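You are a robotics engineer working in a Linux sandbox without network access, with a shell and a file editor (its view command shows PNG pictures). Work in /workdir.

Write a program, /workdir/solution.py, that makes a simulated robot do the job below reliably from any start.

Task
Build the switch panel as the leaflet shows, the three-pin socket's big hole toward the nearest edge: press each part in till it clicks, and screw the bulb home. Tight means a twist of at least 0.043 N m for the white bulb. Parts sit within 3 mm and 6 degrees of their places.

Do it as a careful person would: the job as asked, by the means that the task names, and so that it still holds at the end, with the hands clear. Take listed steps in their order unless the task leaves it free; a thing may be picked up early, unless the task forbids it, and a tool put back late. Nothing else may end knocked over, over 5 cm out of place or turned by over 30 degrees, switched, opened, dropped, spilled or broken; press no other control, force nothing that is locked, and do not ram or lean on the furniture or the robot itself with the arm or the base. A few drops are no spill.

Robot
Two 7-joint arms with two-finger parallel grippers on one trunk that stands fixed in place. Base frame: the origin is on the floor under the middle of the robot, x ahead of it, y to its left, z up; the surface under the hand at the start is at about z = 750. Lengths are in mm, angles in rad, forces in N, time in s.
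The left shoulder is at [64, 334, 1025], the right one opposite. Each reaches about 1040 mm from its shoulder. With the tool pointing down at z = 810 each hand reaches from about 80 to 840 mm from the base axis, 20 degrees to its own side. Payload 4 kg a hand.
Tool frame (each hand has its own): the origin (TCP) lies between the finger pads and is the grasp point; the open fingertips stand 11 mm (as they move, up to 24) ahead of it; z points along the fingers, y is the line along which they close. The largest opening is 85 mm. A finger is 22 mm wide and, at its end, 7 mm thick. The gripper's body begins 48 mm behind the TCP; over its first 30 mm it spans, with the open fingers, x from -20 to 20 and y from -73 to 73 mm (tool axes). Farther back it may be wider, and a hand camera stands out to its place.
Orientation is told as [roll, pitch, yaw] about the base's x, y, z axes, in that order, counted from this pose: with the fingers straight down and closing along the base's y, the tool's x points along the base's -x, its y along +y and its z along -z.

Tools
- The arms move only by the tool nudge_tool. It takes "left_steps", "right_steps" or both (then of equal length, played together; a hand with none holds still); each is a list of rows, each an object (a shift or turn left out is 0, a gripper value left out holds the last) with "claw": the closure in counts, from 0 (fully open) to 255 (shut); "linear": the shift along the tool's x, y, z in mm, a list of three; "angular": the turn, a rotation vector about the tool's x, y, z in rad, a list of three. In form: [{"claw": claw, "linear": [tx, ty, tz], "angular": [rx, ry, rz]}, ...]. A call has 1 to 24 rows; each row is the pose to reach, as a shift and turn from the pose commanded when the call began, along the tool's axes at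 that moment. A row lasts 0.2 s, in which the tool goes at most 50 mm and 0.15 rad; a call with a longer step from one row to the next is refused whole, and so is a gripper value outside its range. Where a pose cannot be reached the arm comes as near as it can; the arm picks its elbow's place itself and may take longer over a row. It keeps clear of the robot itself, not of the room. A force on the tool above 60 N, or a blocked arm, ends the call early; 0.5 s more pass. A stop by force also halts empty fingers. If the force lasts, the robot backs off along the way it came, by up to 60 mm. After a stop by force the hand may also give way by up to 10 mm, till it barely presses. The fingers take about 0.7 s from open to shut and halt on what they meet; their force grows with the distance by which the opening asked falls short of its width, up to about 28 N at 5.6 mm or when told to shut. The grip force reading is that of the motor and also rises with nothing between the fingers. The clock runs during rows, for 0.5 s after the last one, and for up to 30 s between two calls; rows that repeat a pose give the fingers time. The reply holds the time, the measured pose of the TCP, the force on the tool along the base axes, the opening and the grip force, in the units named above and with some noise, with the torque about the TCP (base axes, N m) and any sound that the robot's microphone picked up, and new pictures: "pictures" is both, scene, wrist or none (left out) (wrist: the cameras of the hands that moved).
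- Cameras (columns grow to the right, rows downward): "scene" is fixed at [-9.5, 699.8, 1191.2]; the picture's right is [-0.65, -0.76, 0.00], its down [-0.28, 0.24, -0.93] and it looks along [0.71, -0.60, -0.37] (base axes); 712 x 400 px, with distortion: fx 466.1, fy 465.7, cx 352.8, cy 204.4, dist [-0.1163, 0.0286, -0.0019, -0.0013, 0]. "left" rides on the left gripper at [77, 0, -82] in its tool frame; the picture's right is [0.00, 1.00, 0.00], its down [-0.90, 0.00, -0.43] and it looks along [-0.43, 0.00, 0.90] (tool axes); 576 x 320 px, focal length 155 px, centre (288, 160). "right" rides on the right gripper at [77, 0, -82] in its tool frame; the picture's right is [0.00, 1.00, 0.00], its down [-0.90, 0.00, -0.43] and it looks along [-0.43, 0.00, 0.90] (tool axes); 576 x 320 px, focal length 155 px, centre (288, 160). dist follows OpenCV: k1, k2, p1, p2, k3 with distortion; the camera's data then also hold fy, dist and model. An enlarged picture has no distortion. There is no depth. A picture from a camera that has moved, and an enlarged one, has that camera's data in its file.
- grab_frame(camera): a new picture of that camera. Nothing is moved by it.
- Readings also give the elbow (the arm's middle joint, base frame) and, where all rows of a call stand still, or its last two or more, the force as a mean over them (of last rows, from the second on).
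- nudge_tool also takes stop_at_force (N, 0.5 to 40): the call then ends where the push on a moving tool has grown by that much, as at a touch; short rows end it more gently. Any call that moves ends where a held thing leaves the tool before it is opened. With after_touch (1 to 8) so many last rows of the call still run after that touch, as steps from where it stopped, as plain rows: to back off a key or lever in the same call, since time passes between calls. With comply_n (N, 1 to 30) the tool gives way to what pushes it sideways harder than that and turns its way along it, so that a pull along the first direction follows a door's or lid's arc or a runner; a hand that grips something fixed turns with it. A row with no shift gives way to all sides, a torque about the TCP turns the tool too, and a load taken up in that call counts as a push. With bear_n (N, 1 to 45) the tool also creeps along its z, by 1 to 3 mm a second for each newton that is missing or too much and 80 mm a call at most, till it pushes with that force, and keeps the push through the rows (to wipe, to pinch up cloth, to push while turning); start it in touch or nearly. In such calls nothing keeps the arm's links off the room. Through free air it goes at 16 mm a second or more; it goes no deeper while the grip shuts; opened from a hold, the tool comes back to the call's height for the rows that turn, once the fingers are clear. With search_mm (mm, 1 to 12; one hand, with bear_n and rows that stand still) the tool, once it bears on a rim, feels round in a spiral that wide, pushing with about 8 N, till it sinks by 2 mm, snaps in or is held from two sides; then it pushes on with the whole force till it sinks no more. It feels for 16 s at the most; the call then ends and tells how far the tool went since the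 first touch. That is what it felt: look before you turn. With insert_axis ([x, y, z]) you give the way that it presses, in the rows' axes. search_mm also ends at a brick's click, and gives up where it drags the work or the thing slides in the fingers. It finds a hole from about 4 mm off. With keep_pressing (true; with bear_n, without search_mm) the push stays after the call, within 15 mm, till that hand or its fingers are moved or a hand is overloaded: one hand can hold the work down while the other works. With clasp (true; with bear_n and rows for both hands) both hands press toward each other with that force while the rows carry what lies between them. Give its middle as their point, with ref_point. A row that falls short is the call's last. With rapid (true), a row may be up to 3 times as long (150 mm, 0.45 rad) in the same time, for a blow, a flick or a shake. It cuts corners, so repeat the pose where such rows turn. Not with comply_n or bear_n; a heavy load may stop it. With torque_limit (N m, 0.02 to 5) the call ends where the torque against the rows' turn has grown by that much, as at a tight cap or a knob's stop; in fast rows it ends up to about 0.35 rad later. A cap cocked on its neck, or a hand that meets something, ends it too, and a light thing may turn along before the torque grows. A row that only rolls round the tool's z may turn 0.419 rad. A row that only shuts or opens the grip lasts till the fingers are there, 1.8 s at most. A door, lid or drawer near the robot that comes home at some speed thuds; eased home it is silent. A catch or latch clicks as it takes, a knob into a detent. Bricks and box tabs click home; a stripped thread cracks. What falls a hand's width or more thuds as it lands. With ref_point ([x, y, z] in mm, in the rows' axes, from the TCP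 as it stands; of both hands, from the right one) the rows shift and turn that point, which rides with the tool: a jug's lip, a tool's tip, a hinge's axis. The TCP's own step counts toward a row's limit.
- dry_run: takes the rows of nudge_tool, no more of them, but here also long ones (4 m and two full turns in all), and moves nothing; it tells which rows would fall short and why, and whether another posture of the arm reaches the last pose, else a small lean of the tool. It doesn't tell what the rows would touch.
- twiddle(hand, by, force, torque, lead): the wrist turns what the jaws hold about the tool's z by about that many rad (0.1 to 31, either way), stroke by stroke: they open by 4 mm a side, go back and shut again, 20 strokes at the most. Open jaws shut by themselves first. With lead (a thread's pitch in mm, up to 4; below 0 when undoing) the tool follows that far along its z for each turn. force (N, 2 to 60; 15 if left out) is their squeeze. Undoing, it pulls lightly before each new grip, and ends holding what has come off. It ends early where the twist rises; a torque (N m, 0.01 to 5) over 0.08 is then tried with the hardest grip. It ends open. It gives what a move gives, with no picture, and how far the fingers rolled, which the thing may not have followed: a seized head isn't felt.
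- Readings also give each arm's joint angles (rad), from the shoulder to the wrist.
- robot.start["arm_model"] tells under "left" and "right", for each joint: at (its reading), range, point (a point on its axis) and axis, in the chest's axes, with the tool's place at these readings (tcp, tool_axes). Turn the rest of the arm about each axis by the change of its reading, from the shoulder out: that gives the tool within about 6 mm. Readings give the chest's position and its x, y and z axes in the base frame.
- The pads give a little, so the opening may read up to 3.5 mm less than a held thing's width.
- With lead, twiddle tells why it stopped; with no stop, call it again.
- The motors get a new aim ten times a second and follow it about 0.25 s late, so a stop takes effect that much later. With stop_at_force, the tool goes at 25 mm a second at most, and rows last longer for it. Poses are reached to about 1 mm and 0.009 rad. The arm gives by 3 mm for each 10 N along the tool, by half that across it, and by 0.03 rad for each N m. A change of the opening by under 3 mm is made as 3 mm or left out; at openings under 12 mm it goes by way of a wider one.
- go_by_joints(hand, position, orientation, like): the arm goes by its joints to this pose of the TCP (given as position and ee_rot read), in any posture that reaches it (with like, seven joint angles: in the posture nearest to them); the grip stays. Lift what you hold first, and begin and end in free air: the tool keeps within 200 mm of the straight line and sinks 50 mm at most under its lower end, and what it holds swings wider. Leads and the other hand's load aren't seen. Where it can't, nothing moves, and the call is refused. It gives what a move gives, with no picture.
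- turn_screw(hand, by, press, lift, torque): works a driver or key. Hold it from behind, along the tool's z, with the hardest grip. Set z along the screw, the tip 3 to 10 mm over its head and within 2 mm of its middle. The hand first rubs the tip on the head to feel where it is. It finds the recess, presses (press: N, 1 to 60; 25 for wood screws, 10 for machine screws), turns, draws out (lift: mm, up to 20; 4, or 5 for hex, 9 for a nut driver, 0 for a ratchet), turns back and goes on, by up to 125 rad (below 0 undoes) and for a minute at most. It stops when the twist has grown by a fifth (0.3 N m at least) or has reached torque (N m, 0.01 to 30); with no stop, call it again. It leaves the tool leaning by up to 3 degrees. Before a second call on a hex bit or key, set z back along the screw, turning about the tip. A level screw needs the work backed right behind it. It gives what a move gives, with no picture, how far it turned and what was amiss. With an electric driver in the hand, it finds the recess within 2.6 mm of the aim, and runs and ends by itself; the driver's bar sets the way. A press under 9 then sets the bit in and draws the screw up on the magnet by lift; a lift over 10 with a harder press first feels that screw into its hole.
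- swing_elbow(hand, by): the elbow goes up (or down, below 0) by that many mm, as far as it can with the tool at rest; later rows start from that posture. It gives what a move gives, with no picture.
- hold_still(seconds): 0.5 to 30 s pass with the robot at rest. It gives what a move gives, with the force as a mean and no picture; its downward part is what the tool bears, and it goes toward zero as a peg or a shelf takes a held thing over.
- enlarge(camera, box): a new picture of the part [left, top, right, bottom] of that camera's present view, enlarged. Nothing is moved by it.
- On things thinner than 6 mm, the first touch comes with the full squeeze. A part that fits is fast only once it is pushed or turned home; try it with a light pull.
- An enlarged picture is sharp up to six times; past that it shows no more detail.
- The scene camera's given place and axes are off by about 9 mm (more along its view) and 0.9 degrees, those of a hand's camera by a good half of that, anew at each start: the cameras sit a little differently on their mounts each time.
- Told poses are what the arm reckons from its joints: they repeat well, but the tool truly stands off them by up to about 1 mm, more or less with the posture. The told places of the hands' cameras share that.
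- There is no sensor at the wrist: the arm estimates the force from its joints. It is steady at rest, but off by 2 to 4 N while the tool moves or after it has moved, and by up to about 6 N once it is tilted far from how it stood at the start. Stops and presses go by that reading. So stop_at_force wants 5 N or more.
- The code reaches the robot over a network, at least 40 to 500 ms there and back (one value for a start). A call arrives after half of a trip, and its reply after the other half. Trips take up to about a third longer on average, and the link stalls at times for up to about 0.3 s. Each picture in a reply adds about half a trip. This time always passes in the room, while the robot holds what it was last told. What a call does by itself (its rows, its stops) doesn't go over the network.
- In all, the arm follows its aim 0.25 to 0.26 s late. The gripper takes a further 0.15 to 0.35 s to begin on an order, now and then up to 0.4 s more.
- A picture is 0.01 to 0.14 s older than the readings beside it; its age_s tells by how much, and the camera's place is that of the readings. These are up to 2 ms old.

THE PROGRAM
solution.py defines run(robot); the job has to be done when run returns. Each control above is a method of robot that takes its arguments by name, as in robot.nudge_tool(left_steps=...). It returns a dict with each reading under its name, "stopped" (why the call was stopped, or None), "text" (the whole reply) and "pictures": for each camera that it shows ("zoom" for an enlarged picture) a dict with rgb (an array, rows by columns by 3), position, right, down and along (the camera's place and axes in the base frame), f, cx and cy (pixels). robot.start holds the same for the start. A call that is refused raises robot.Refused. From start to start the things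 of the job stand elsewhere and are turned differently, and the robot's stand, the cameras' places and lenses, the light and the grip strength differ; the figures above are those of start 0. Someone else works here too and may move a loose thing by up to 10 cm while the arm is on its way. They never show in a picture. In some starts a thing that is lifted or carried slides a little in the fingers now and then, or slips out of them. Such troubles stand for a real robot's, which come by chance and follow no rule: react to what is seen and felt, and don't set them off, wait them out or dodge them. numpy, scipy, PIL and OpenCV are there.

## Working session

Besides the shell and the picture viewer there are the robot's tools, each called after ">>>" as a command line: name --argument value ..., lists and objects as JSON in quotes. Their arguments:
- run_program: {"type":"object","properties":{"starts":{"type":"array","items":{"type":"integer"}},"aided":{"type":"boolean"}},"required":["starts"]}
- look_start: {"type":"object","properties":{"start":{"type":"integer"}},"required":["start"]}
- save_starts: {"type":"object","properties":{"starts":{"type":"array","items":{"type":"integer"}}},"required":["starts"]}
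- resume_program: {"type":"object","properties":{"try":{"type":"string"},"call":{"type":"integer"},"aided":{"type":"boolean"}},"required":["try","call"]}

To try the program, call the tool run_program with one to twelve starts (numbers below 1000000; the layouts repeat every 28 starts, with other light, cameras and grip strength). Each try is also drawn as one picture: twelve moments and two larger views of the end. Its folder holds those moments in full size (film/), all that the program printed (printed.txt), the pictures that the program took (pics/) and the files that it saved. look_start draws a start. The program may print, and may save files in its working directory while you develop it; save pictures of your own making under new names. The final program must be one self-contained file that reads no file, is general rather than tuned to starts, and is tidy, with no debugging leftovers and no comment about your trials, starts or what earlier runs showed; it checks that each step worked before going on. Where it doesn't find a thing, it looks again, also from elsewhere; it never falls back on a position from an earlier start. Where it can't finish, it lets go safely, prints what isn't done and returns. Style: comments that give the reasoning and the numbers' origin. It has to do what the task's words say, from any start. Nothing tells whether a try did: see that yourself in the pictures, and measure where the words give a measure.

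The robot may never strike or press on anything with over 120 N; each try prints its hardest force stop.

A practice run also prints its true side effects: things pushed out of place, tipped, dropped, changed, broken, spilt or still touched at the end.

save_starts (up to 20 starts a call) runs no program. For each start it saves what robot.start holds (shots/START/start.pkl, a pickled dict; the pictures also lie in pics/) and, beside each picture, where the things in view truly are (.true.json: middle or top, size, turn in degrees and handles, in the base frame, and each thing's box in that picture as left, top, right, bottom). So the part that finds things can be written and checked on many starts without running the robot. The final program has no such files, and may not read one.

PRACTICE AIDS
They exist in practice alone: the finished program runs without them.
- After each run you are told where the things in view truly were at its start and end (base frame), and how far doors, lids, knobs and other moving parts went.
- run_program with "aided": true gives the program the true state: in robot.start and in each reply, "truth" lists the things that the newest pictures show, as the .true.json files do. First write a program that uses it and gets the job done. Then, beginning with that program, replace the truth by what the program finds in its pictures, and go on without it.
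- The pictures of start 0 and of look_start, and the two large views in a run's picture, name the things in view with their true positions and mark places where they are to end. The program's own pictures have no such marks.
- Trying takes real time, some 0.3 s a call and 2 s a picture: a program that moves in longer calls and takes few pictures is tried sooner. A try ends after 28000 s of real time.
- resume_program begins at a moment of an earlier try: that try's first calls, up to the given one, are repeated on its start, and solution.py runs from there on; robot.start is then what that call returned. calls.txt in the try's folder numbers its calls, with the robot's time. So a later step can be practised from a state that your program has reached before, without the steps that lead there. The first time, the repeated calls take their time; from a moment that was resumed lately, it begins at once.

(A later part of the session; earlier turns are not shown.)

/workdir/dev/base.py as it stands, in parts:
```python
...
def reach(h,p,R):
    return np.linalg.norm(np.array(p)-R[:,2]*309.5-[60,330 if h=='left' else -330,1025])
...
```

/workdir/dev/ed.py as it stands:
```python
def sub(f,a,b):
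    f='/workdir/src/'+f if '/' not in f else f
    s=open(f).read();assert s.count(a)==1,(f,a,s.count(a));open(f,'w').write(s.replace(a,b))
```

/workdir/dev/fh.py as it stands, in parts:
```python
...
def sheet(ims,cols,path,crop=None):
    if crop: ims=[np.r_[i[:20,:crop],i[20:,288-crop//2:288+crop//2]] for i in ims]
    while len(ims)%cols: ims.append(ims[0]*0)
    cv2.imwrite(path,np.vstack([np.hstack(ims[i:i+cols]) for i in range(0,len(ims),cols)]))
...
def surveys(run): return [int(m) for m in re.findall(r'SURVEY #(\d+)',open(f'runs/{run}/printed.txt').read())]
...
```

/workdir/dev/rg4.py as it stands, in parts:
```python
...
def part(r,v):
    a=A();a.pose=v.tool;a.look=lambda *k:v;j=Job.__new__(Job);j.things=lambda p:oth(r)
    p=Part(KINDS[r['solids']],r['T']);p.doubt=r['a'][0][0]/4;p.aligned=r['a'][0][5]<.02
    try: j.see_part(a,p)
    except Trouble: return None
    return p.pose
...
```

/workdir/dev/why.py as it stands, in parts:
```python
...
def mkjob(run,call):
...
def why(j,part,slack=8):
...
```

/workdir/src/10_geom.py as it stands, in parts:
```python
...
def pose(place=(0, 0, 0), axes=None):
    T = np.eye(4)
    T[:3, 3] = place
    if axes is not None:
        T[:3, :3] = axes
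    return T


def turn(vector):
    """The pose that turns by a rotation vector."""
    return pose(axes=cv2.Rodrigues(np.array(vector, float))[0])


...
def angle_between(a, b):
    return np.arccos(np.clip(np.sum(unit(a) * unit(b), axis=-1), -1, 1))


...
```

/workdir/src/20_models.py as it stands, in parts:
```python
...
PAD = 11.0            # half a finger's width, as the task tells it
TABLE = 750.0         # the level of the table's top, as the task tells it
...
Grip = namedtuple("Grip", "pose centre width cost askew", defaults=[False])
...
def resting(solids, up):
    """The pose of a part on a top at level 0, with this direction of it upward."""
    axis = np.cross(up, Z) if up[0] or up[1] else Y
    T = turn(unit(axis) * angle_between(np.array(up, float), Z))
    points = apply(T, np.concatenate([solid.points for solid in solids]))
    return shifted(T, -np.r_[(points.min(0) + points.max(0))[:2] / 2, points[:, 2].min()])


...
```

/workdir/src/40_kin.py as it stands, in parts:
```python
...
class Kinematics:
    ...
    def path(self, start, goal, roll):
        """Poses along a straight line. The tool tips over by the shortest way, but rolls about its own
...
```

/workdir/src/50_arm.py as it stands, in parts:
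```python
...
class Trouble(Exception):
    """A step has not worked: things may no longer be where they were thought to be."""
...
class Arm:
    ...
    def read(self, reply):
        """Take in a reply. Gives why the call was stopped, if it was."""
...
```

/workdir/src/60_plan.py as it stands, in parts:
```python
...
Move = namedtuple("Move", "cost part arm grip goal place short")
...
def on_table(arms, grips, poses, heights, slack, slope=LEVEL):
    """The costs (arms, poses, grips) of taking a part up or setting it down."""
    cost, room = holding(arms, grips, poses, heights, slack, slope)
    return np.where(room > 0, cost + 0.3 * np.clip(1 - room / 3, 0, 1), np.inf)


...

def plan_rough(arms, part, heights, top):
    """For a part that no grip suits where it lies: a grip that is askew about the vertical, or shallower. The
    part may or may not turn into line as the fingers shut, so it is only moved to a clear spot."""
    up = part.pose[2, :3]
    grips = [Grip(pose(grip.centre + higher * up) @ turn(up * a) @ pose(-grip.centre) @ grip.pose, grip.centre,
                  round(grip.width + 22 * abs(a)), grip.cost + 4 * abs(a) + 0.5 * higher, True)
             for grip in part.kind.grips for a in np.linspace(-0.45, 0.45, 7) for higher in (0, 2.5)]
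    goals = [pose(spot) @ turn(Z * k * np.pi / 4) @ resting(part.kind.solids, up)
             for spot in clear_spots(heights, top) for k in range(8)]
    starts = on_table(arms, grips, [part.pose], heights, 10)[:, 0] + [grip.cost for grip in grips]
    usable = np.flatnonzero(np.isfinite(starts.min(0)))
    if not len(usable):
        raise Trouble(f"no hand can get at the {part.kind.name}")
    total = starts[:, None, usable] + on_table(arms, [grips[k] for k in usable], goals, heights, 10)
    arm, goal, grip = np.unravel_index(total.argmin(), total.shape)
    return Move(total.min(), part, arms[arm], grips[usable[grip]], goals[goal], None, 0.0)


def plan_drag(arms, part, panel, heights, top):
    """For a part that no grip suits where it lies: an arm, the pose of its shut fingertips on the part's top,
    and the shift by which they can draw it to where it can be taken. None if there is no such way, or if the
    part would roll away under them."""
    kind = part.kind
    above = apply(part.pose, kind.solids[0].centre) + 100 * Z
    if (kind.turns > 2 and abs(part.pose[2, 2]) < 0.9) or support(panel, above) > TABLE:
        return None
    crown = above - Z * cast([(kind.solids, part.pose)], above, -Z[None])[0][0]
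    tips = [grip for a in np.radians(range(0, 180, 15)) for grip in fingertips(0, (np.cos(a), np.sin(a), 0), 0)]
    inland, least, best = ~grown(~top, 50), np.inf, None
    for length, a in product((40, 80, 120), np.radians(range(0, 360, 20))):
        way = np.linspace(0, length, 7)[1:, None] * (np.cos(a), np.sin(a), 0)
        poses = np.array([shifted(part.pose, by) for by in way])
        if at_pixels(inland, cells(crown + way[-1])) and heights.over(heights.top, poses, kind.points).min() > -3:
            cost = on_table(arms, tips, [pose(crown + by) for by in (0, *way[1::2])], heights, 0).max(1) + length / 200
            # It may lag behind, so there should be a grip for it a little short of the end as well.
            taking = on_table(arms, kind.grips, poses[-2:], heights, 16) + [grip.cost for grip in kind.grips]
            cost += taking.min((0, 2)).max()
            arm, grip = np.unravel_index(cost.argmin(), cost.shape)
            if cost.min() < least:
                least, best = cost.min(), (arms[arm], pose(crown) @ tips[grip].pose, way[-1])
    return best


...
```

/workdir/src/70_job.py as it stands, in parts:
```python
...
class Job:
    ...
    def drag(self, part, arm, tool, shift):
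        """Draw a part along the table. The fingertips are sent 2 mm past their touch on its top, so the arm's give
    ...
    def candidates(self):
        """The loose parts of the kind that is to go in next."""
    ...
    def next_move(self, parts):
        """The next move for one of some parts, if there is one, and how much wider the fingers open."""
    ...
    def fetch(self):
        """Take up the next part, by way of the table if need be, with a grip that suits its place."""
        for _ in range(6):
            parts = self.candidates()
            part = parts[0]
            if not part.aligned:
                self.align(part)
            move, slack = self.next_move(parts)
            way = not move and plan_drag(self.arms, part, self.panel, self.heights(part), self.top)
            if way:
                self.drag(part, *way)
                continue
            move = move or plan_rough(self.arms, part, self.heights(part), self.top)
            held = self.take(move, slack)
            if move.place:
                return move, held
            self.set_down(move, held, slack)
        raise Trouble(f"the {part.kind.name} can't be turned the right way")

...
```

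View /workdir/view/h.png

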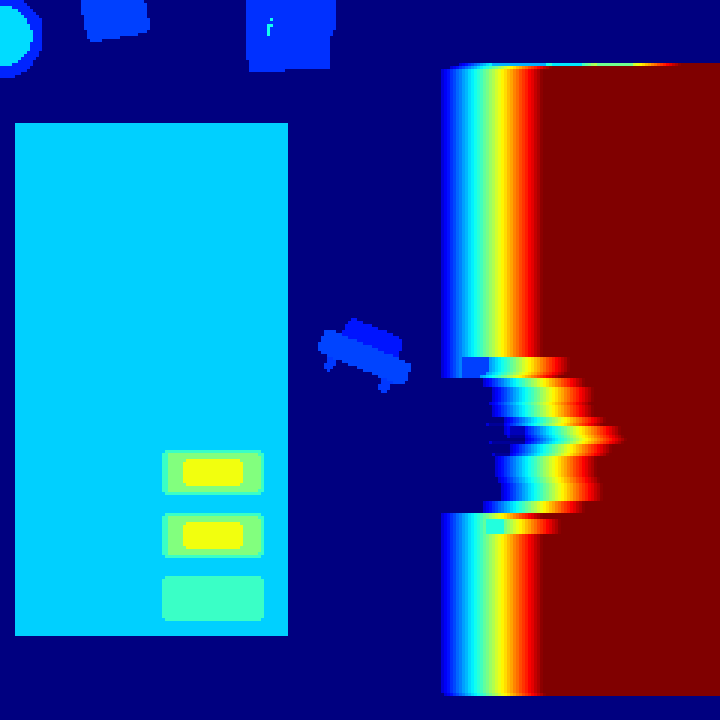

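```bash
cd /workdir; grep -A8 "DRAG\|askew" runs/0[23]*/printed.txt | grep -E "DRAG|askew|Looking|fit.*see_part" | cut -c1-175 | awk '!/see_part/ || !seen[$1]++' | head -50; cat src/50_arm*
```

```text
runs/020_start0/printed.txt:  t=1052 #612 black plug left [743.3  70.  806. ] 30 > 30 [596. 340. 806.] w 41 short 0.0 cost 1.0 askew slack 10
runs/020_start0/printed.txt-    fit125 see_part q 0.97 [742.9  69.1 805.8] [-0.4 -0.9 -0.2  0.5  0.3  0.5]
runs/020_start0/printed.txt:  t=1115 #659 black plug left [638.4 282.  771.2] 0 > 0 [596.  340.  771.2] w 41 short 0.0 cost 0.6 askew slack 10
runs/020_start0/printed.txt:  t=1144 #670 black plug left [596.  339.5 771.2] 0 > 0 [596.  340.  771.2] w 41 short 0.0 cost 0.6 askew slack 10
runs/020_start0/printed.txt:  t=1168 #683 black plug left [596.  340.2 771.2] 0 > 0 [596.  340.  771.2] w 39 short 0.0 cost 0.7 askew slack 10
runs/020_start0/printed.txt:  t=1195 #696 black plug left [596.5 339.3 771.2] 0 > 0 [596.  340.  771.2] w 39 short 0.0 cost 0.7 askew slack 10
runs/020_start0/printed.txt:  t=1217 #708 black plug left [596.1 340.2 771.2] 20 > 20 [596.  340.  771.2] w 41 short 0.0 cost 1.0 askew slack 10
runs/020_start0/printed.txt:  t=1238 #719 black plug left [596.3 339.5 771.2] 0 > 0 [596.  340.  771.2] w 41 short 0.0 cost 0.6 askew slack 10
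runs/020_start0/printed.txt:  t=1282 #764 black plug left [596.  341.4 771. ] 0 > 0 [596. 340. 771.] w 41 short 0.0 cost 0.6 askew slack 10
runs/020_start0/printed.txt:  t=1312 #775 black plug left [596.7 340.  771. ] 0 > 0 [596. 340. 771.] w 39 short 0.0 cost 0.7 askew slack 10
runs/020_start0/printed.txt:  t=1330 #786 black plug left [596.6 340.7 771. ] 19 > 19 [596. 340. 771.] w 41 short 0.0 cost 1.0 askew slack 10
runs/020_start0/printed.txt:  t=1349 #797 black plug left [595.9 339.9 771. ] 19v > 19v [596. 340. 771.] w 41 short 0.0 cost 1.2 askew slack 10
runs/020_start0/printed.txt:  t=1371 #809 black plug left [596.5 339.9 771. ] 20v > 20v [596. 340. 771.] w 41 short 0.0 cost 1.2 askew slack 10
runs/020_start0/printed.txt:  t=1393 #821 black plug left [596.5 339.5 771. ] 19v > 19v [596. 340. 771.] w 39 short 0.0 cost 1.3 askew slack 10
runs/020_start0/printed.txt:  t=1438 #866 black plug left [595.9 339.2 770.9] 0 > 0 [596.  340.  770.9] w 41 short 0.0 cost 0.6 askew slack 10
runs/020_start0/printed.txt:  t=1470 #877 black plug left [596.7 339.2 770.9] 0 > 0 [596.  340.  770.9] w 39 short 0.0 cost 0.7 askew slack 10
runs/020_start0/printed.txt:  t=1488 #888 black plug left [596.4 339.9 770.9] 19v > 19v [596.  340.  770.9] w 41 short 0.0 cost 1.2 askew slack 10
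runs/020_start0/printed.txt:  t=1507 #899 black plug left [595.7 339.8 770.9] 20v > 20v [596.  340.  770.9] w 41 short 0.0 cost 1.2 askew slack 10
runs/020_start0/printed.txt:  t=1529 #911 black plug left [596.9 339.9 770.9] 20 > 20 [596.  340.  770.9] w 45 short 0.0 cost 1.5 askew slack 10
runs/020_start0/printed.txt:  t=1552 #923 black plug left [596.4 340.2 770.9] 19 > 19 [596.  340.  770.9] w 41 short 0.0 cost 1.7 askew slack 10
runs/020_start0/printed.txt:  t=1606 #969 black plug left [594.3 338.2 771. ] 20 > 20 [596. 340. 771.] w 41 short 0.0 cost 1.0 askew slack 10
runs/020_start0/printed.txt:  t=1638 #980 black plug left [596.3 340.2 771. ] 19v > 19v [596. 340. 771.] w 41 short 0.0 cost 1.2 askew slack 10
runs/020_start0/printed.txt:  t=1656 #991 black plug left [595.9 339.8 771. ] 20v > 20v [596. 340. 771.] w 41 short 0.0 cost 1.2 askew slack 10
runs/020_start0/printed.txt:  t=1678 #1003 black plug left [596.  339.7 771. ] 0 > 0 [596. 340. 771.] w 45 short 0.0 cost 1.2 askew slack 10
runs/020_start0/printed.txt:  t=1699 #1015 black plug left [596.2 339.9 771. ] 20v > 20v [420.   0. 771.] w 39 short 0.0 cost 1.3 askew slack 10
runs/020_start0/printed.txt:  t=1719 #1026 black plug left [421.1  -0.4 771. ] 0 > 0 [596. 340. 771.] w 41 short 0.0 cost 0.6 askew slack 10
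runs/020_start0/printed.txt:  t=1765 #1071 black plug left [595.4 341.6 771.1] 0 > 0 [420.    0.  771.1] w 41 short 0.0 cost 1.3 askew slack 10
runs/020_start0/printed.txt:  t=1798 #1082 black plug right [419.9   0.4 771.1] 0 > 0 [ 492.  -314.   771.1] w 41 short 0.0 cost 0.6 askew slack 10
runs/020_start0/printed.txt:  t=1826 #1095 black plug right [ 492.4 -313.2  771.1] 0 > 0 [ 492.  -314.   771.1] w 41 short 0.0 cost 0.6 askew slack 10
runs/020_start0/printed.txt:  t=1848 #1107 black plug right [ 492.1 -313.9  771.1] 0 > 0 [ 492.  -314.   771.1] w 39 short 0.0 cost 0.7 askew slack 10
runs/020_start0/printed.txt:  t=1867 #1118 black plug right [ 492.1 -313.7  771.1] 0 > 0 [ 492.  -314.   771.1] w 39 short 0.0 cost 0.7 askew slack 10
runs/020_start0/printed.txt:  t=1889 #1130 black plug right [ 492.6 -314.   771.1] 20 > 20 [ 420.  -250.   771.1] w 39 short 0.0 cost 1.1 askew slack 10
runs/020_start0/printed.txt:  t=1941 #1177 black plug right [ 418.9 -249.7  770.8] 9v > 9v [ 482.  -314.   770.8] w 41 short 0.0 cost 0.7 askew slack 10
runs/020_start0/printed.txt:  t=1968 #1188 black plug right [ 482.2 -313.4  770.8] 0 > 0 [420.    0.  770.8] w 39 short 0.0 cost 0.7 askew slack 10
runs/020_start0/printed.txt:  t=1989 #1199 black plug left [419.9   0.2 770.8] 0 > 0 [420.    0.  770.8] w 41 short 0.0 cost 0.6 askew slack 10
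runs/020_start0/printed.txt:  t=2012 #1211 black plug right [420.6   0.5 770.8] 0 > 0 [420.    0.  770.8] w 41 short 0.0 cost 0.6 askew slack 10
runs/020_start0/printed.txt:  t=2035 #1223 black plug left [420.7   0.4 770.8] 0 > 0 [420.    0.  770.8] w 41 short 0.0 cost 0.6 askew slack 10
runs/020_start0/printed.txt:  t=2061 #1236 black plug right [420.   -0.2 770.8] 0 > 0 [420.    0.  770.8] w 41 short 0.0 cost 0.6 askew slack 10
runs/020_start3/printed.txt:  t=443 #248 fan regulator left [ 639.6 -136.9  803.8] 24 > 24 [514.  294.  803.8] w 60 short 0.0 cost 0.8 askew slack 10
runs/020_start3/printed.txt-    fit51 see_part q 0.44 [ 641.4 -137.   803.8] [ 1.8 -0.1 -0.  -0.   0.   0.4]
runs/020_start3/printed.txt-Looking again: the fan regulator isn't where it was seen
runs/023_start12/printed.txt:  t=773 #425 red indicator right [ 706.7 -462.8  761.8] 22 > 22 [ 432.5 -242.   761.7] w 36 short 0.0 cost 2.8 askew slack 10
runs/023_start12/printed.txt-    fit87 see_part q 0.91 [ 707.9 -461.9  761.7] [ 1.1  0.8 -0.  -0.  -0.1 -0.1]
runs/023_start15/printed.txt:  t=831 #452 white switch right [405.2  84.  763.7] 0 > 0 [392.    0.  763.8] w 60 short 0.0 cost 0.6 askew slack 10
runs/023_start15/printed.txt-    fit89 see_part q 1.00 [406.1  83.3 763.8] [ 0.9 -0.8  0.1  0.2  0.1 -0.1]
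runs/023_start15/printed.txt:  t=878 #466 white switch left [392.    0.3 763.8] 0 > 0 [392.    0.  763.8] w 60 short 0.0 cost 0.6 askew slack 10
runs/023_start15/printed.txt:  t=902 #478 white switch right [392.5  -0.8 763.8] 0 > 0 [392.    0.  763.8] w 60 short 0.0 cost 0.6 askew slack 10
runs/023_start15/printed.txt:  t=926 #490 white switch left [391.9   0.  763.8] 0 > 0 [392.    0.  763.8] w 60 short 0.0 cost 0.6 askew slack 10
runs/023_start15/printed.txt-Looking again: the left arm was stopped on its way: stopped in row 14 (left hand): the held thing left the tool; the commanded pose is now the mea
runs/023_start15/printed.txt:  t=983 #534 white switch left [393.8   0.3 763.8] 0 > 0 [392.    0.  763.8] w 60 short 0.0 cost 0.6 askew slack 10


# ----------------------------------------------------------------------------------------------
# Moving an arm
# ----------------------------------------------------------------------------------------------

SHUT = 255
HOVER = 60.0   # how far over a pose the hand stops to look: no part lies over 45 mm high
# Each hand looks the table over from four standpoints on its side: x, y, the lean that the reach asks for,
# and the x of the middles of two close pictures. The first is where it parks, with the joints at PARKED.
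STATIONS = [(420, 520, 0.0, (370, 560)), (685, 400, 0.42, (720, 880)),
            (685, 60, 0.42, (720, 880)), (420, 60, 0.0, (370, 560))]
STATION_LEVEL = TABLE + 320   # about where the hands start, over everything on the table
PARKED = [-0.5, 0.25, 0, 1.5, 0, 1.35, 0.5]


class Trouble(Exception):
    """A step has not worked: things may no longer be where they were thought to be."""


def leaning(place, lean, yaw=np.pi):
    """A tool pose whose fingers point off straight down by a level vector (rad). With yaw pi the camera
    is on the far side and the last joint in the middle of its range."""
    return pose(place) @ turn((lean[1], -lean[0], 0)) @ turn(Z * yaw) @ pose(axes=DOWN)


class Arm:
    """One arm with its gripper and its camera, and its latest readings."""

    def __init__(self, robot, name):
        start = robot.start
        self.robot, self.name = robot, name
        self.kinematics = Kinematics(start["arm_model"][name], start["chest position"])
        self.side = np.sign(self.kinematics.shoulder[1])
        self.clicks = 0
        self.read(start)
        picture = start["pictures"][name]
        self.lens = inverse(self.pose) @ camera_pose(picture)
        self.f, self.size = picture["f"], np.array(picture["rgb"].shape[1::-1])
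        self.mount, self.gains = np.eye(4), None
        self.stations = [leaning((x, y * self.side, STATION_LEVEL), (lean, 0)) for x, y, lean, _ in STATIONS]
        self.load, self.source = None, None   # the points of the part in hand, and the pose it was taken at
        self.tried = []                       # poses that have been tried for the present part

    def listen(self, reply):
        self.clicks += len(re.findall(r"heard.*(?:snap|click)", reply["text"]))

    def read(self, reply):
        """Take in a reply. Gives why the call was stopped, if it was."""
        place, angles, self.joints, self.elbow, self.opening = (
            reply[f"{self.name}_{key}"] for key in ("position", "ee_rot", "joint angles", "elbow", "grip_width"))
        self.pose = pose(place, Rotation.from_euler("xyz", angles).as_matrix() @ DOWN)
        self.listen(reply)
        if "left the tool" in (reply["stopped"] or ""):
            self.load = None
        return reply["stopped"]

    def rows(self, poses, closure=None, **options):
        """One call through some poses. Gives why it was stopped, if it was. The rows are counted from where
        the tool stands rather than from where it was sent, so that each call makes up for the last one's error."""
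        grip = {} if closure is None else {"claw": closure}
        steps = [dict(linear=six[:3].tolist(), angular=six[3:].tolist(), **grip)
                 for six in (untwist(inverse(self.pose) @ T) for T in poses)]
        return self.read(self.robot.nudge_tool(**{self.name + "_steps": steps}, **options))

    def line(self, goal, step, **options):
        """A short straight move in rows of about step mm; the last is repeated to let the arm settle."""
        six = untwist(inverse(self.pose) @ goal)
        count = int(min(max(np.linalg.norm(six[:3]) / step, np.linalg.norm(six[3:]) / 0.12), 22)) + 1
        return self.rows([self.pose @ twist(six * min(k / count, 1)) for k in range(1, count + 2)], **options)

    def settle(self, goal):
        """Go to a nearby pose, and once more if the first move ends over 0.5 mm off to the side."""
        self.line(goal, 3)
        if np.hypot(*(self.pose - goal)[:2, 3]) > 0.5:
            self.line(goal, 3)

    def rise(self, by, **options):
        return self.line(shifted(self.pose, by * Z), 15, **options)

    def bear(self, force, wiggle=0.0, **options):
        """Push straight down with a force for 2 s, or for 4 s while turning twice to and fro about the vertical."""
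        up = self.pose[2, :3]
        angles = wiggle * np.sin(np.linspace(0, 4 * np.pi, 21)[1:]) if wiggle else np.zeros(10)
        self.rows([self.pose @ turn(up * a) for a in angles], bear_n=force, insert_axis=(-up).tolist(), **options)

    def push(self, force, wiggle=0.0):
        """The arm gives most at its shoulder, so it would push outward with half the force as well, which jams
        a part in its slot. So it gives way sideways."""
        self.bear(force, wiggle, comply_n=3)

    def grip(self, closure):
        self.read(self.robot.nudge_tool(**{self.name + "_steps": [{"claw": closure}]}))

    def let_go(self, slack):
        """Open by slack mm and rise."""
        self.load = None
        self.grip(claw(self.opening + slack))
        self.rise(HOVER)

    def travel(self, goal, heights, closure=None):
        """Go to a pose, keeping 25 mm over all that is in the way, and no higher than need be."""
        sag = self.kinematics.elbow_top(self.pose) - self.elbow[2]
        if sag > 45:   # the elbow drifts round; the reach was planned with it up
            self.read(self.robot.swing_elbow(hand=self.name, by=float(sag)))
        for _ in range(3):
            path = self.kinematics.path(self.pose, goal, self.joints[6])
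            room = np.min(heights.clearance(path, self.opening) + heights.clearance(path, 85), axis=0)
            if self.load is not None:
                room = np.minimum(room, heights.over(heights.wide, path, self.load))
            lift = ndimage.uniform_filter1d(ndimage.maximum_filter1d(np.maximum(25 - room, 0), 41), 21)
            rise, fall = np.linspace(0, lift[0], 60), np.linspace(lift[-1], 0, 60)
            path = np.concatenate([path[[0] * 60], path, path[[-1] * 60]])
            path[:, 2, 3] += np.r_[rise, lift, fall]
            self.follow(self.kinematics.drawn_in(path), closure)
            distance, angle = gap(self.pose, goal)
            if distance < 8 and angle < 0.06:
                return
        raise Trouble(f"the {self.name} arm fell short of a pose")

    def follow(self, path, closure):
        """Go along a path in rows that share it evenly, each well under the 50 mm and 0.15 rad that a row may have."""
        turns = Rotation.from_matrix(np.swapaxes(path[:-1, :3, :3], 1, 2) @ path[1:, :3, :3]).magnitude()
        shifts = np.linalg.norm(np.diff(path[:, :3, 3], axis=0), axis=1)
        done = np.r_[0, np.cumsum(np.maximum(shifts / 40, turns / 0.115))]
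        marks = np.searchsorted(done, np.linspace(0, done[-1], int(done[-1]) + 2)[1:])
        poses = list(path[marks]) + [path[-1]]
        for first in range(0, len(poses), 24):
            distance, angle = gap(self.pose, poses[first])
            if distance > 49.5 or angle > 0.149:
                return   # it has fallen behind
            stopped = self.rows(poses[first:first + 24], closure)
            if stopped:
                raise Trouble(f"the {self.name} arm was stopped on its way: {stopped}")

    def parked(self):
        return gap(self.pose, self.stations[0])[0] < 10

    def park(self, heights):
        """Go out of the other arm's way. Joints that have wound up are unwound there, far from everything."""
        if not self.parked():
            with suppress(Trouble):
                self.travel(self.stations[0], heights(), 0)
        wound = np.abs(np.subtract(self.joints, PARKED)).max() > 1.8
        if gap(self.pose, self.stations[0])[0] < 150 and (wound or not self.parked()):
            with suppress(self.robot.Refused):
                self.read(self.robot.go_by_joints(hand=self.name, position=self.stations[0][:3, 3].tolist(),
                                                  orientation=[0, 0, np.pi], like=PARKED))
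        if not self.parked():
            raise Trouble(f"the {self.name} arm can't get out of the way")

    def look(self, point, span):
        """A picture of about span mm round a point, as far as the camera sees it from here."""
        local = apply(inverse(self.pose @ self.lens @ self.mount), point)
        depth = max(local[2], 20)
        half = self.size / 2 * np.clip(span * self.f / depth / self.size[1], 1 / 6, 1)   # it is sharp up to six times
        middle = np.clip(self.size / 2 + self.f * local[:2] / depth, half, self.size - half)
        reply = self.robot.enlarge(camera=self.name, box=[round(v) for v in (*middle - half, *middle + half)])
        self.listen(reply)
        view = View(reply["pictures"]["zoom"], self.gains, self.lens, self.mount, self.opening)
        self.gains = view.gains
        return view
```

```bash
cd /workdir; grep -A14 -E "DRAG|askew" runs/02[4-9]*/printed.txt runs/03*/printed.txt | grep -E "DRAG|askew|Looking|  t=" | cut -c6-175 | head -50
```

```text
025_start17/printed.txt:  t=276 #112 fuse left [827.6 231.2 761.8] 30 > 30 [635.8 382.2 762. ] w 63 short 0.0 cost 1.3 askew slack 10
025_start17/printed.txt-  t=304 #123 fuse left [635.6 381.8 762. ] 0 > 0 [640. 384. 762.] w 60 short 0.0 cost 4.0  slack 16
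025_start17/printed.txt-  t=330 #135 fuse left [641.3 383.8 762. ] 50v > 39 (-104, 42, 13) w 60 short 5.8 cost 2.2  slack 16
025_start20/printed.txt:  t=314 #144 three-pin socket right [ 916.7 -279.8  765.8] 40 > 40 [360. 218. 766.] w 60 short 0.0 cost 1.3 askew slack 10
025_start20/printed.txt-  t=349 #157 three-pin socket left [360.  217.6 766. ] 10v > 9v (-10, 42, 0) w 57 short 0.0 cost 1.3  slack 16
025_start21/printed.txt:  t=966 #503 green plug right [ 822.6 -345.9  759.1] 30 > 30 [397.2  -3.2 759. ] w 43 short 0.0 cost 2.0 askew slack 10
025_start21/printed.txt-  t=991 #514 green plug right [397.7  -2.7 759. ] 39v > 50 (140, -46, 8) w 36 short 0.0 cost 2.2  slack 16
025_start23/printed.txt:  t=1037 #500 green plug right [ 848.5 -199.3  758.8] 18 > 18 [ 423.2 -246.8  759. ] w 38 short 0.0 cost 3.6 askew slack 10
025_start23/printed.txt-Looking again: the green plug isn't in the fingers
025_start23/printed.txt-Looking again: no hand can get at the green plug
025_start23/printed.txt-Looking again: no hand can get at the green plug
025_start25/printed.txt:  t=1188 #624 green plug right [790.6 -87.  758.9] 20 > 20 [ 562.  -145.5  759. ] w 39 short 0.0 cost 1.2 askew slack 10
025_start25/printed.txt-  t=1217 #636 green plug right [ 561.9 -145.3  759. ] 0 > 0 [ 564.2 -153.9  759. ] w 36 short 0.0 cost 3.2  slack 16
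026_start23/printed.txt:DRAG green plug [ 864.5 -192.4  758.8]
026_start23/printed.txt:DRAG bulb [ 675.8 -404.6  762. ]
026_start23/printed.txt:DRAG black plug [ 550.4 -226.   762.5]
027_start32/printed.txt:  t=309 #146 DRAG three-pin socket right [ 846.5 -375.   766. ] 29 [-40.   0.   0.]
027_start32/printed.txt-  t=329 #152 three-pin socket right [ 807.8 -374.8  766. ] 19 > 19 (-10, 42, 0) w 57 short 5.9 cost 1.1  slack 16
027_start40/printed.txt:  t=673 #308 DRAG fuse left [192.5 504.7 762.3] 19v [37.6 13.7  0. ]
027_start40/printed.txt-  t=719 #314 fuse left [230.  519.  762.3] 47v > 0 (-104, 42, 13) w 60 short 0.0 cost 0.8  slack 16
027_start40/printed.txt-Looking again: the fuse isn't where it was seen
027_start40/printed.txt-  t=789 #361 fuse left [197.  504.8 761. ] 9 > 10 (-104, 42, 13) w 16.5 short 0.0 cost 2.7  slack 16
027_start40/printed.txt:  t=892 #410 DRAG fuse left [192.5 504.7 762.5] 29v [30.6 25.7  0. ]
027_start40/printed.txt-  t=936 #415 fuse left [223.5 529.9 762.5] 47v > 0 (-104, 42, 13) w 60 short 0.0 cost 0.8  slack 16
027_start40/printed.txt-Looking again: the fuse isn't where it was seen
027_start40/printed.txt-  t=1004 #462 fuse left [197.1 504.8 761. ] 10 > 10 (-104, 42, 13) w 16.5 short 0.0 cost 2.7  slack 16
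027_start42/printed.txt:  t=1367 #740 bulb right [ 820.8 -278.5  761.9] 19 > 19 [ 445.1 -224.9  762.1] w 55 short 0.0 cost 2.5 askew slack 10
027_start42/printed.txt-  t=1404 #755 bulb right [ 437.9 -216.1  761.8] 31v > 49 (126, 42, 20.7) w 45.0 short 0.0 cost 1.2  slack 16
027_start48/printed.txt:  t=416 #213 DRAG three-pin socket right [ 916.4 -278.7  765.6] 39 [-37.6 -13.7   0. ]
027_start48/printed.txt-  t=431 #218 three-pin socket right [ 879.4 -292.3  765.6] 40 > 40 [358. 224. 766.] w 57 short 0.0 cost 3.5  slack 16
027_start48/printed.txt-  t=458 #232 three-pin socket left [358.2 224.  766. ] 9v > 9v (-10, 42, 0) w 57 short 0.0 cost 1.3  slack 16
027_start49/printed.txt:  t=1427 #640 DRAG green plug right [ 821.2 -346.   758.7] 19 [-91.9 -77.1   0. ]
027_start49/printed.txt-  t=1446 #645 green plug right [ 728.9 -422.9  758.7] 0 > 0 [387.8  -3.9 759. ] w 36 short 0.0 cost 3.4  slack 16
027_start49/printed.txt-Looking again: the green plug isn't where it was seen
027_start49/printed.txt:  t=1514 #692 DRAG green plug right [ 811.1 -360.3  759. ] 19 [-40.   69.3   0. ]
027_start49/printed.txt-  t=1550 #698 green plug right [ 770.8 -291.2  759. ] 20 > 19 [ 494.  -355.5  759. ] w 36 short 0.0 cost 3.9  slack 16
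027_start49/printed.txt-Looking again: the green plug isn't where it was seen
027_start49/printed.txt-  t=1620 #745 green plug right [ 789.4 -315.9  758.9] 29 > 29 [ 492.  -355.5  759. ] w 36 short 0.0 cost 4.7  slack 16
027_start51/printed.txt:  t=1067 #553 DRAG green plug right [ 848.6 -199.3  758.8] 29 [-75.2 -27.4   0. ]
027_start51/printed.txt-  t=1082 #558 green plug right [ 773.7 -226.9  758.8] 19 > 19 [ 573.8 -330.1  759. ] w 36 short 0.0 cost 3.7  slack 16
027_start51/printed.txt-Looking again: the green plug isn't where it was seen
027_start51/printed.txt:  t=1138 #605 DRAG green plug right [ 812.4 -212.5  758.9] 19 [-40.  -69.3   0. ]
027_start51/printed.txt-  t=1171 #611 green plug right [ 772.4 -281.7  758.9] 20 > 19 [ 578.2 -330.1  759. ] w 36 short 0.0 cost 3.6  slack 16
027_start51/printed.txt-Looking again: the green plug isn't where it was seen
027_start51/printed.txt-  t=1230 #659 green plug right [ 796.  -245.6  759. ] 20 > 19 [ 578.2 -330.1  759. ] w 36 short 0.0 cost 4.3  slack 16
029_start68/printed.txt:  t=875 #391 DRAG red indicator right [ 706.2 -462.6  761.8] 9 [40.  0.  0.]
029_start68/printed.txt-  t=894 #396 red indicator right [ 746.  -463.1  761.8] 9 > 8 [ 434.7 -243.3  761.8] w 57 short 0.0 cost 3.5  slack 16
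029_start68/printed.txt-Looking again: the red indicator isn't where it was seen
029_start68/printed.txt:  t=966 #443 DRAG red indicator right [ 706.6 -462.8  761.8] 9 [40.  0.  0.]
029_start68/printed.txt-  t=1002 #449 red indicator right [ 746.7 -462.2  761.8] 9 > 8 [ 434.7 -243.3  761.8] w 57 short 0.0 cost 3.5  slack 16
```

```bash
cd /workdir; grep -A14 -E "DRAG|askew" runs/029*/printed.txt runs/03*/printed.txt | grep -E "DRAG|askew|Looking|  t=" | cut -c6-175 | head -60
```

```text
029_start68/printed.txt:  t=875 #391 DRAG red indicator right [ 706.2 -462.6  761.8] 9 [40.  0.  0.]
029_start68/printed.txt-  t=894 #396 red indicator right [ 746.  -463.1  761.8] 9 > 8 [ 434.7 -243.3  761.8] w 57 short 0.0 cost 3.5  slack 16
029_start68/printed.txt-Looking again: the red indicator isn't where it was seen
029_start68/printed.txt:  t=966 #443 DRAG red indicator right [ 706.6 -462.8  761.8] 9 [40.  0.  0.]
029_start68/printed.txt-  t=1002 #449 red indicator right [ 746.7 -462.2  761.8] 9 > 8 [ 434.7 -243.3  761.8] w 57 short 0.0 cost 3.5  slack 16
029_start68/printed.txt-Looking again: the red indicator isn't where it was seen
029_start68/printed.txt:  t=1072 #496 DRAG red indicator right [ 712.4 -462.6  761.8] 9 [40.  0.  0.]
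029_start68/printed.txt-  t=1108 #502 red indicator right [ 753.  -462.3  761.8] 8 > 8 [ 436.7 -245.3  761.8] w 57 short 0.0 cost 3.5  slack 16
029_start68/printed.txt-Looking again: the red indicator isn't where it was seen
029_start68/printed.txt:  t=1179 #549 DRAG red indicator right [ 712.6 -462.7  761.8] 9v [37.6 13.7  0. ]
029_start68/printed.txt-  t=1220 #556 red indicator right [ 750.  -450.1  761.8] 8 > 8 [ 436.7 -245.3  761.8] w 57 short 0.0 cost 3.5  slack 16
029_start68/printed.txt-  t=1248 #568 red indicator right [ 437.2 -245.7  761.8] 38v > 39 (95, -46, 0) w 57 short 6.0 cost 1.7  slack 16
029_start71/printed.txt:  t=1214 #558 bulb left [ 705.2 -138.   761.7] 43 > 43 [ 420.  -214.5  762.4] w 48 short 0.0 cost 1.7 askew slack 10
029_start71/printed.txt-  t=1253 #573 bulb right [ 420.  -213.5  762.3] 28v > 50 (126, 42, 20.7) w 45.0 short 0.0 cost 0.8  slack 16
029_start76/printed.txt:  t=309 #143 DRAG three-pin socket right [ 916.8 -278.8  766.2] 39 [-37.6 -13.7   0. ]
029_start76/printed.txt-  t=331 #149 three-pin socket right [ 879.2 -292.   766.2] 40 > 40 [360. 214. 766.] w 57 short 0.0 cost 3.4  slack 16
029_start76/printed.txt-  t=358 #162 three-pin socket left [360.3 214.4 766. ] 9v > 9v (-10, 42, 0) w 57 short 0.0 cost 1.3  slack 16
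029_start77/printed.txt:  t=888 #462 DRAG green plug right [ 821.5 -346.1  758.9] 19 [-91.9 -77.1   0. ]
029_start77/printed.txt-  t=905 #467 green plug right [ 730.1 -423.5  758.9] 0 > 0 [389.8  -3.9 759. ] w 36 short 0.0 cost 3.4  slack 16
029_start77/printed.txt-Looking again: the green plug isn't where it was seen
029_start77/printed.txt-  t=959 #514 green plug right [ 808.9 -358.7  758.8] 29 > 29 [ 494.  -355.5  759. ] w 36 short 0.0 cost 6.1  slack 16
030_start77/printed.txt:  t=0 #462 DRAG green plug right [ 821.5 -346.1  758.9] 19 [-91.9 -77.1   0. ]
030_start77/printed.txt-  t=907 #468 green plug right [ 729.8 -422.9  758.9] 0 > 0 [389.8  -3.9 759. ] w 36 short 0.0 cost 3.4  slack 16
030_start77/printed.txt-Looking again: the green plug isn't where it was seen
031_start68/printed.txt:  t=0 #391 DRAG red indicator right [ 706.2 -462.6  761.8] 9 [40.  0.  0.]
031_start68/printed.txt-  t=895 #397 red indicator right [ 746.4 -463.3  761.8] 9 > 8 [ 434.7 -243.3  761.8] w 57 short 0.0 cost 3.5  slack 16
031_start68/printed.txt-  t=920 #409 red indicator right [ 434.5 -243.4  761.8] 38v > 39 (95, -46, 0) w 57 short 6.0 cost 1.7  slack 16
033_start116/printed.txt:  t=594 #259 DRAG three-pin socket right [ 847.7 -373.6  766. ] 29 [-37.6 -13.7   0. ]
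033_start116/printed.txt-  t=617 #266 three-pin socket right [ 810.8 -387.2  766. ] 19 > 19 (-10, 42, 0) w 57 short 5.9 cost 1.2  slack 16
036_start132/printed.txt:  t=491 #213 DRAG three-pin socket right [ 916.1 -278.4  766.5] 39 [-37.6 -13.7   0. ]
036_start132/printed.txt-  t=516 #220 three-pin socket right [ 880.3 -291.9  766.5] 40 > 40 [362. 212. 766.] w 57 short 0.0 cost 3.4  slack 16
036_start132/printed.txt-  t=547 #234 three-pin socket left [362.2 212.4 766. ] 9v > 9v (-10, 42, 0) w 57 short 0.0 cost 1.3  slack 16
036_start133/printed.txt:  t=922 #476 DRAG green plug right [ 822.4 -345.5  758.9] 19 [-91.9 -77.1   0. ]
036_start133/printed.txt-  t=939 #482 green plug right [ 730.5 -422.6  758.9] 0 > 0 [389.8  -3.9 759. ] w 36 short 0.0 cost 3.4  slack 16
036_start133/printed.txt-Looking again: the green plug isn't where it was seen
036_start135/printed.txt:  t=1101 #543 DRAG green plug right [ 849.1 -198.4  759.1] 29 [-75.2 -27.4   0. ]
036_start135/printed.txt-  t=1119 #549 green plug right [ 774.8 -225.7  759.1] 19 > 19 [389.8   3.9 759. ] w 36 short 0.0 cost 3.7  slack 16
036_start135/printed.txt-Looking again: the green plug isn't where it was seen
036_start135/printed.txt:  t=1182 #596 DRAG green plug right [ 824.4 -206.9  759. ] 19 [-40.  -69.3   0. ]
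036_start135/printed.txt-  t=1218 #603 green plug right [ 784.6 -276.4  759. ] 40 > 49v (140, -46, 8) w 36 short 0.0 cost 2.4  slack 16
036_start135/printed.txt-Looking again: the green plug isn't where it was seen
036_start137/printed.txt:  t=1017 #509 DRAG green plug right [791.4 -85.8 759.1] 19 [-30.6  25.7   0. ]
036_start137/printed.txt-  t=1032 #515 green plug right [762.6 -59.9 759.1] 19 > 19 [395.8 -60.1 759. ] w 36 short 0.0 cost 3.6  slack 16
036_start137/printed.txt-  t=1054 #527 green plug right [396.3 -60.  759. ] 39v > 50 (140, -46, 8) w 36 short 0.0 cost 1.4  slack 16
037_start140/printed.txt:  t=242 #125 DRAG fuse right [836.2  52.1 761.9] 39 [  6.9 -39.4   0. ]
037_start140/printed.txt-  t=262 #132 fuse right [843.1  12.2 761.9] 29 > 29 [406.8 231.  762. ] w 23 short 0.0 cost 5.6  slack 16
```

```bash
cd /workdir; export OMP_NUM_THREADS=1 OPENBLAS_NUM_THREADS=1; cp -r src /tmp/src_037; cat > /tmp/e.py <<'E'
exec(open('dev/ed.py').read())
s=open('src/60_plan.py').read()
a=s.index('def plan_rough');b=s.index('def plan_drag')
s=s[:a]+'''def plan_rough(arms, part, heights, top, angles):
    """For a part that no grip suits where it lies: a grip that is shallower, up to half a pad's width off its middle,
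    or askew about the vertical by one of some angles. The part may shift or turn as the fingers shut, so it is only
    moved to a clear spot. None if there is no such grip."""
    up = part.pose[2, :3]
    grips = [Grip(pose(grip.centre + higher * up + aside * np.cross(up, grip.pose[:3, 1])) @ turn(up * a)
                  @ pose(-grip.centre) @ grip.pose, grip.centre, round(grip.width + 2 * PAD * abs(a)),
                  grip.cost + 4 * abs(a) + 0.5 * higher + 0.1 * abs(aside), True)
             for grip in part.kind.grips if grip.pose[:3, 2] @ up < -0.5
             for a, higher, aside in product(angles, (0, 2.5), (0, -5, 5))]
    goals = [pose(spot) @ turn(Z * k * np.pi / 4) @ resting(part.kind.solids, up)
             for spot in clear_spots(heights, top) for k in range(8)]
    starts = on_table(arms, grips, [part.pose], heights, 10)[:, 0] + [grip.cost for grip in grips]
    best = np.argsort(starts.min(0))[:40]
    total = starts[:, None, best] + on_table(arms, [grips[k] for k in best], goals, heights, 10)
    arm, goal, grip = np.unravel_index(total.argmin(), total.shape)
    move = Move(total.min(), part, arms[arm], grips[best[grip]], goals[goal], None, 0.0)
    return move if np.isfinite(move.cost) else None


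'''+s[b:]
open('src/60_plan.py','w').write(s)
E
python3 /tmp/e.py; cat > dev/rough.py <<'E'
import sys;__name__='x'
exec(open('/workdir/dev/why.py').read())
def desc(m):
    if not m: return None
    T=m.part.pose@m.grip.pose
    return m.arm.name,'w',m.grip.width,'gcost %.2f total %.1f lean %.0f'%(m.grip.cost,m.cost,np.degrees(angle_between(T[:3,2],-Z)))
for run,call in [('037_start140',125),('037_start140',196),('037_start140',252),('037_start140',306),('036_start132',213),('036_start133',476),('036_start135',543),('036_start135',596),('036_start137',509),('033_start116',259),('029_start68',391),('029_start71',558),('027_start40',308),('027_start42',740)]:
    cs=[int(f.split('state')[1][:-4]) for f in glob.glob(f'runs/{run}/state*.pkl')];c=max(x for x in cs if x<=call)
    j=mkjob(run,c);P=j.candidates();part=P[0];t=time.time()
    m,_=j.next_move(P)
    print(run,c,part.kind.name,part.pose[:3,3].round(),'plan',desc(m),'| a0',desc(plan_rough(j.arms,part,j.heights(part),j.top,[0])),'| ask',desc(plan_rough(j.arms,part,j.heights(part),j.top,np.linspace(-.45,.45,7))),'%.1fs'%(time.time()-t))
E
python3 dev/rough.py
```

```text
037_start140 125 fuse [836.  52. 762.] plan None | a0 ('right', 'w', 23, 'gcost 1.30 total 2.5 lean 30') | ask ('left', 'w', 26, 'gcost 1.40 total 2.5 lean 30') 2.6s
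037_start140 196 fuse [839.  49. 764.] plan None | a0 None | ask ('left', 'w', 70, 'gcost 3.75 total 5.5 lean 25') 2.5s
037_start140 252 fuse [838.  49. 762.] plan None | a0 None | ask None 2.4s
037_start140 306 fuse [838.  49. 763.] plan None | a0 None | ask ('left', 'w', 70, 'gcost 3.75 total 6.0 lean 23') 2.4s
036_start132 213 three-pin socket [ 916. -278.  766.] plan None | a0 ('right', 'w', 57, 'gcost 0.50 total 2.1 lean 40') | ask ('right', 'w', 60, 'gcost 0.60 total 1.3 lean 40') 4.6s
036_start133 476 green plug [ 822. -346.  759.] plan None | a0 ('right', 'w', 35, 'gcost 1.85 total 2.3 lean 18') | ask ('right', 'w', 43, 'gcost 1.64 total 2.3 lean 30') 2.5s
036_start135 543 green plug [ 849. -198.  759.] plan None | a0 None | ask ('right', 'w', 42, 'gcost 3.05 total 4.0 lean 18') 2.5s
036_start135 596 green plug [ 824. -207.  759.] plan None | a0 ('right', 'w', 35, 'gcost 1.85 total 2.4 lean 18') | ask ('right', 'w', 35, 'gcost 1.85 total 2.4 lean 18') 2.7s
036_start137 509 green plug [791. -86. 759.] plan None | a0 ('right', 'w', 36, 'gcost 0.94 total 1.3 lean 20') | ask ('right', 'w', 36, 'gcost 0.94 total 1.3 lean 20') 2.5s
033_start116 259 three-pin socket [ 848. -374.  766.] plan None | a0 None | ask ('right', 'w', 64, 'gcost 1.20 total 1.7 lean 30') 3.9s
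029_start68 391 red indicator [ 706. -463.  762.] plan None | a0 None | ask ('right', 'w', 67, 'gcost 2.30 total 2.3 lean 1') 3.4s
029_start71 556 bulb [ 705. -139.  762.] plan None | a0 ('right', 'w', 45, 'gcost 1.25 total 1.5 lean 12') | ask ('right', 'w', 45, 'gcost 1.25 total 1.5 lean 12') 3.6s
027_start40 308 fuse [192. 505. 762.] plan None | a0 None | ask None 2.3s
027_start42 737 bulb [ 820. -279.  762.] plan None | a0 None | ask ('right', 'w', 55, 'gcost 2.40 total 2.5 lean 20') 3.2s
```

```bash
cd /workdir; export OMP_NUM_THREADS=1 OPENBLAS_NUM_THREADS=1; cat > /tmp/e.py <<'E'
exec(open('dev/ed.py').read())
sub('60_plan.py','''def plan_rough(arms, part, heights, top, angles):
    """For a part that no grip suits where it lies: a grip that is shallower, up to half a pad's width off its middle,
    or askew about the vertical by one of some angles. The part may shift or turn as the fingers shut, so it is only
    moved to a clear spot. None if there is no such grip."""''','''def plan_rough(arms, part, heights, top):
    """For a part that no grip suits where it lies: a grip that is askew about the vertical, shallower, or a quarter
    of a pad's width off its middle. The part may shift or turn as the fingers shut, so it is only moved to a clear
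    spot. None if there is no such grip."""''')
sub('60_plan.py','product(angles, (0, 2.5), (0, -5, 5))]','product(np.linspace(-0.45, 0.45, 7), (0, 2.5, 5), (0, -PAD / 2, PAD / 2))]')
sub('70_job.py','''            way = not move and plan_drag(self.arms, part, self.panel, self.heights(part), self.top)
            if way:
                self.drag(part, *way)
                continue
            move = move or plan_rough(self.arms, part, self.heights(part), self.top)
''','''            if not move:
                move = plan_rough(self.arms, part, self.heights(part), self.top)
                # A dragged part may tip over, but a grip that is far off may squeeze it out of reach.
                way = not (move and move.grip.cost < 1.5) and plan_drag(self.arms, part, self.panel,
                                                                        self.heights(part), self.top)
                if way:
                    self.drag(part, *way)
                    continue
            if not move:
                raise Trouble(f"no hand can get at the {part.kind.name}")
''')
E
python3 /tmp/e.py; sed -i "s/,'| a0',desc(plan_rough(j.arms,part,j.heights(part),j.top,\[0\]))//; s/,np.linspace(-.45,.45,7))/)/" dev/rough.py; python3 dev/rough.py
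```

```text
037_start140 125 fuse [836.  52. 762.] plan None | ask ('left', 'w', 26, 'gcost 1.40 total 2.5 lean 30') 2.4s
037_start140 196 fuse [839.  49. 764.] plan None | ask ('right', 'w', 23, 'gcost 3.30 total 4.5 lean 33') 2.4s
037_start140 252 fuse [838.  49. 762.] plan None | ask ('right', 'w', 23, 'gcost 3.30 total 4.6 lean 33') 2.3s
037_start140 306 fuse [838.  49. 763.] plan None | ask ('right', 'w', 23, 'gcost 3.30 total 4.7 lean 34') 2.3s
036_start132 213 three-pin socket [ 916. -278.  766.] plan None | ask ('right', 'w', 60, 'gcost 0.60 total 1.3 lean 40') 4.6s
036_start133 476 green plug [ 822. -346.  759.] plan None | ask ('right', 'w', 43, 'gcost 1.64 total 2.3 lean 30') 2.5s
036_start135 543 green plug [ 849. -198.  759.] plan None | ask ('right', 'w', 42, 'gcost 3.05 total 4.0 lean 18') 2.5s
036_start135 596 green plug [ 824. -207.  759.] plan None | ask ('right', 'w', 35, 'gcost 1.85 total 2.4 lean 18') 2.5s
036_start137 509 green plug [791. -86. 759.] plan None | ask ('right', 'w', 36, 'gcost 0.99 total 1.4 lean 20') 2.4s
033_start116 259 three-pin socket [ 848. -374.  766.] plan None | ask ('right', 'w', 64, 'gcost 1.20 total 1.7 lean 30') 3.8s
029_start68 391 red indicator [ 706. -463.  762.] plan None | ask ('right', 'w', 67, 'gcost 2.35 total 2.4 lean 1') 3.2s
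029_start71 556 bulb [ 705. -139.  762.] plan None | ask ('right', 'w', 45, 'gcost 1.25 total 1.5 lean 12') 3.6s
027_start40 308 fuse [192. 505. 762.] plan None | ask None 2.2s
027_start42 737 bulb [ 820. -279.  762.] plan None | ask ('right', 'w', 55, 'gcost 2.40 total 2.5 lean 20') 3.3s
```

```bash
cd /workdir; export OMP_NUM_THREADS=1 OPENBLAS_NUM_THREADS=1; cat > dev/hm.py <<'E'
import sys;__name__='x'
exec(open('/workdir/dev/why.py').read())
ims=[]
for d in sorted(sum((glob.glob(f'runs/{p}*') for p in sys.argv[1:]),[])):
    run=os.path.basename(d)
    for c in surveys(run)[:2]:
        j=mkjob(run,c);H=j.heights(None);im=cv2.applyColorMap(np.clip((H.top-TABLE)*2,0,255).astype('u1'),cv2.COLORMAP_JET)
        im=cv2.resize(im[120:-120,:480],None,fx=.5,fy=.5,interpolation=cv2.INTER_AREA);cv2.putText(im,run[9:]+' %d'%c,(3,14),0,.5,(255,255,255),1);ims.append(im)
sheet(ims,8,'view/h.png')
E
python3 dev/hm.py 036 037
```

```text
(no output)
```

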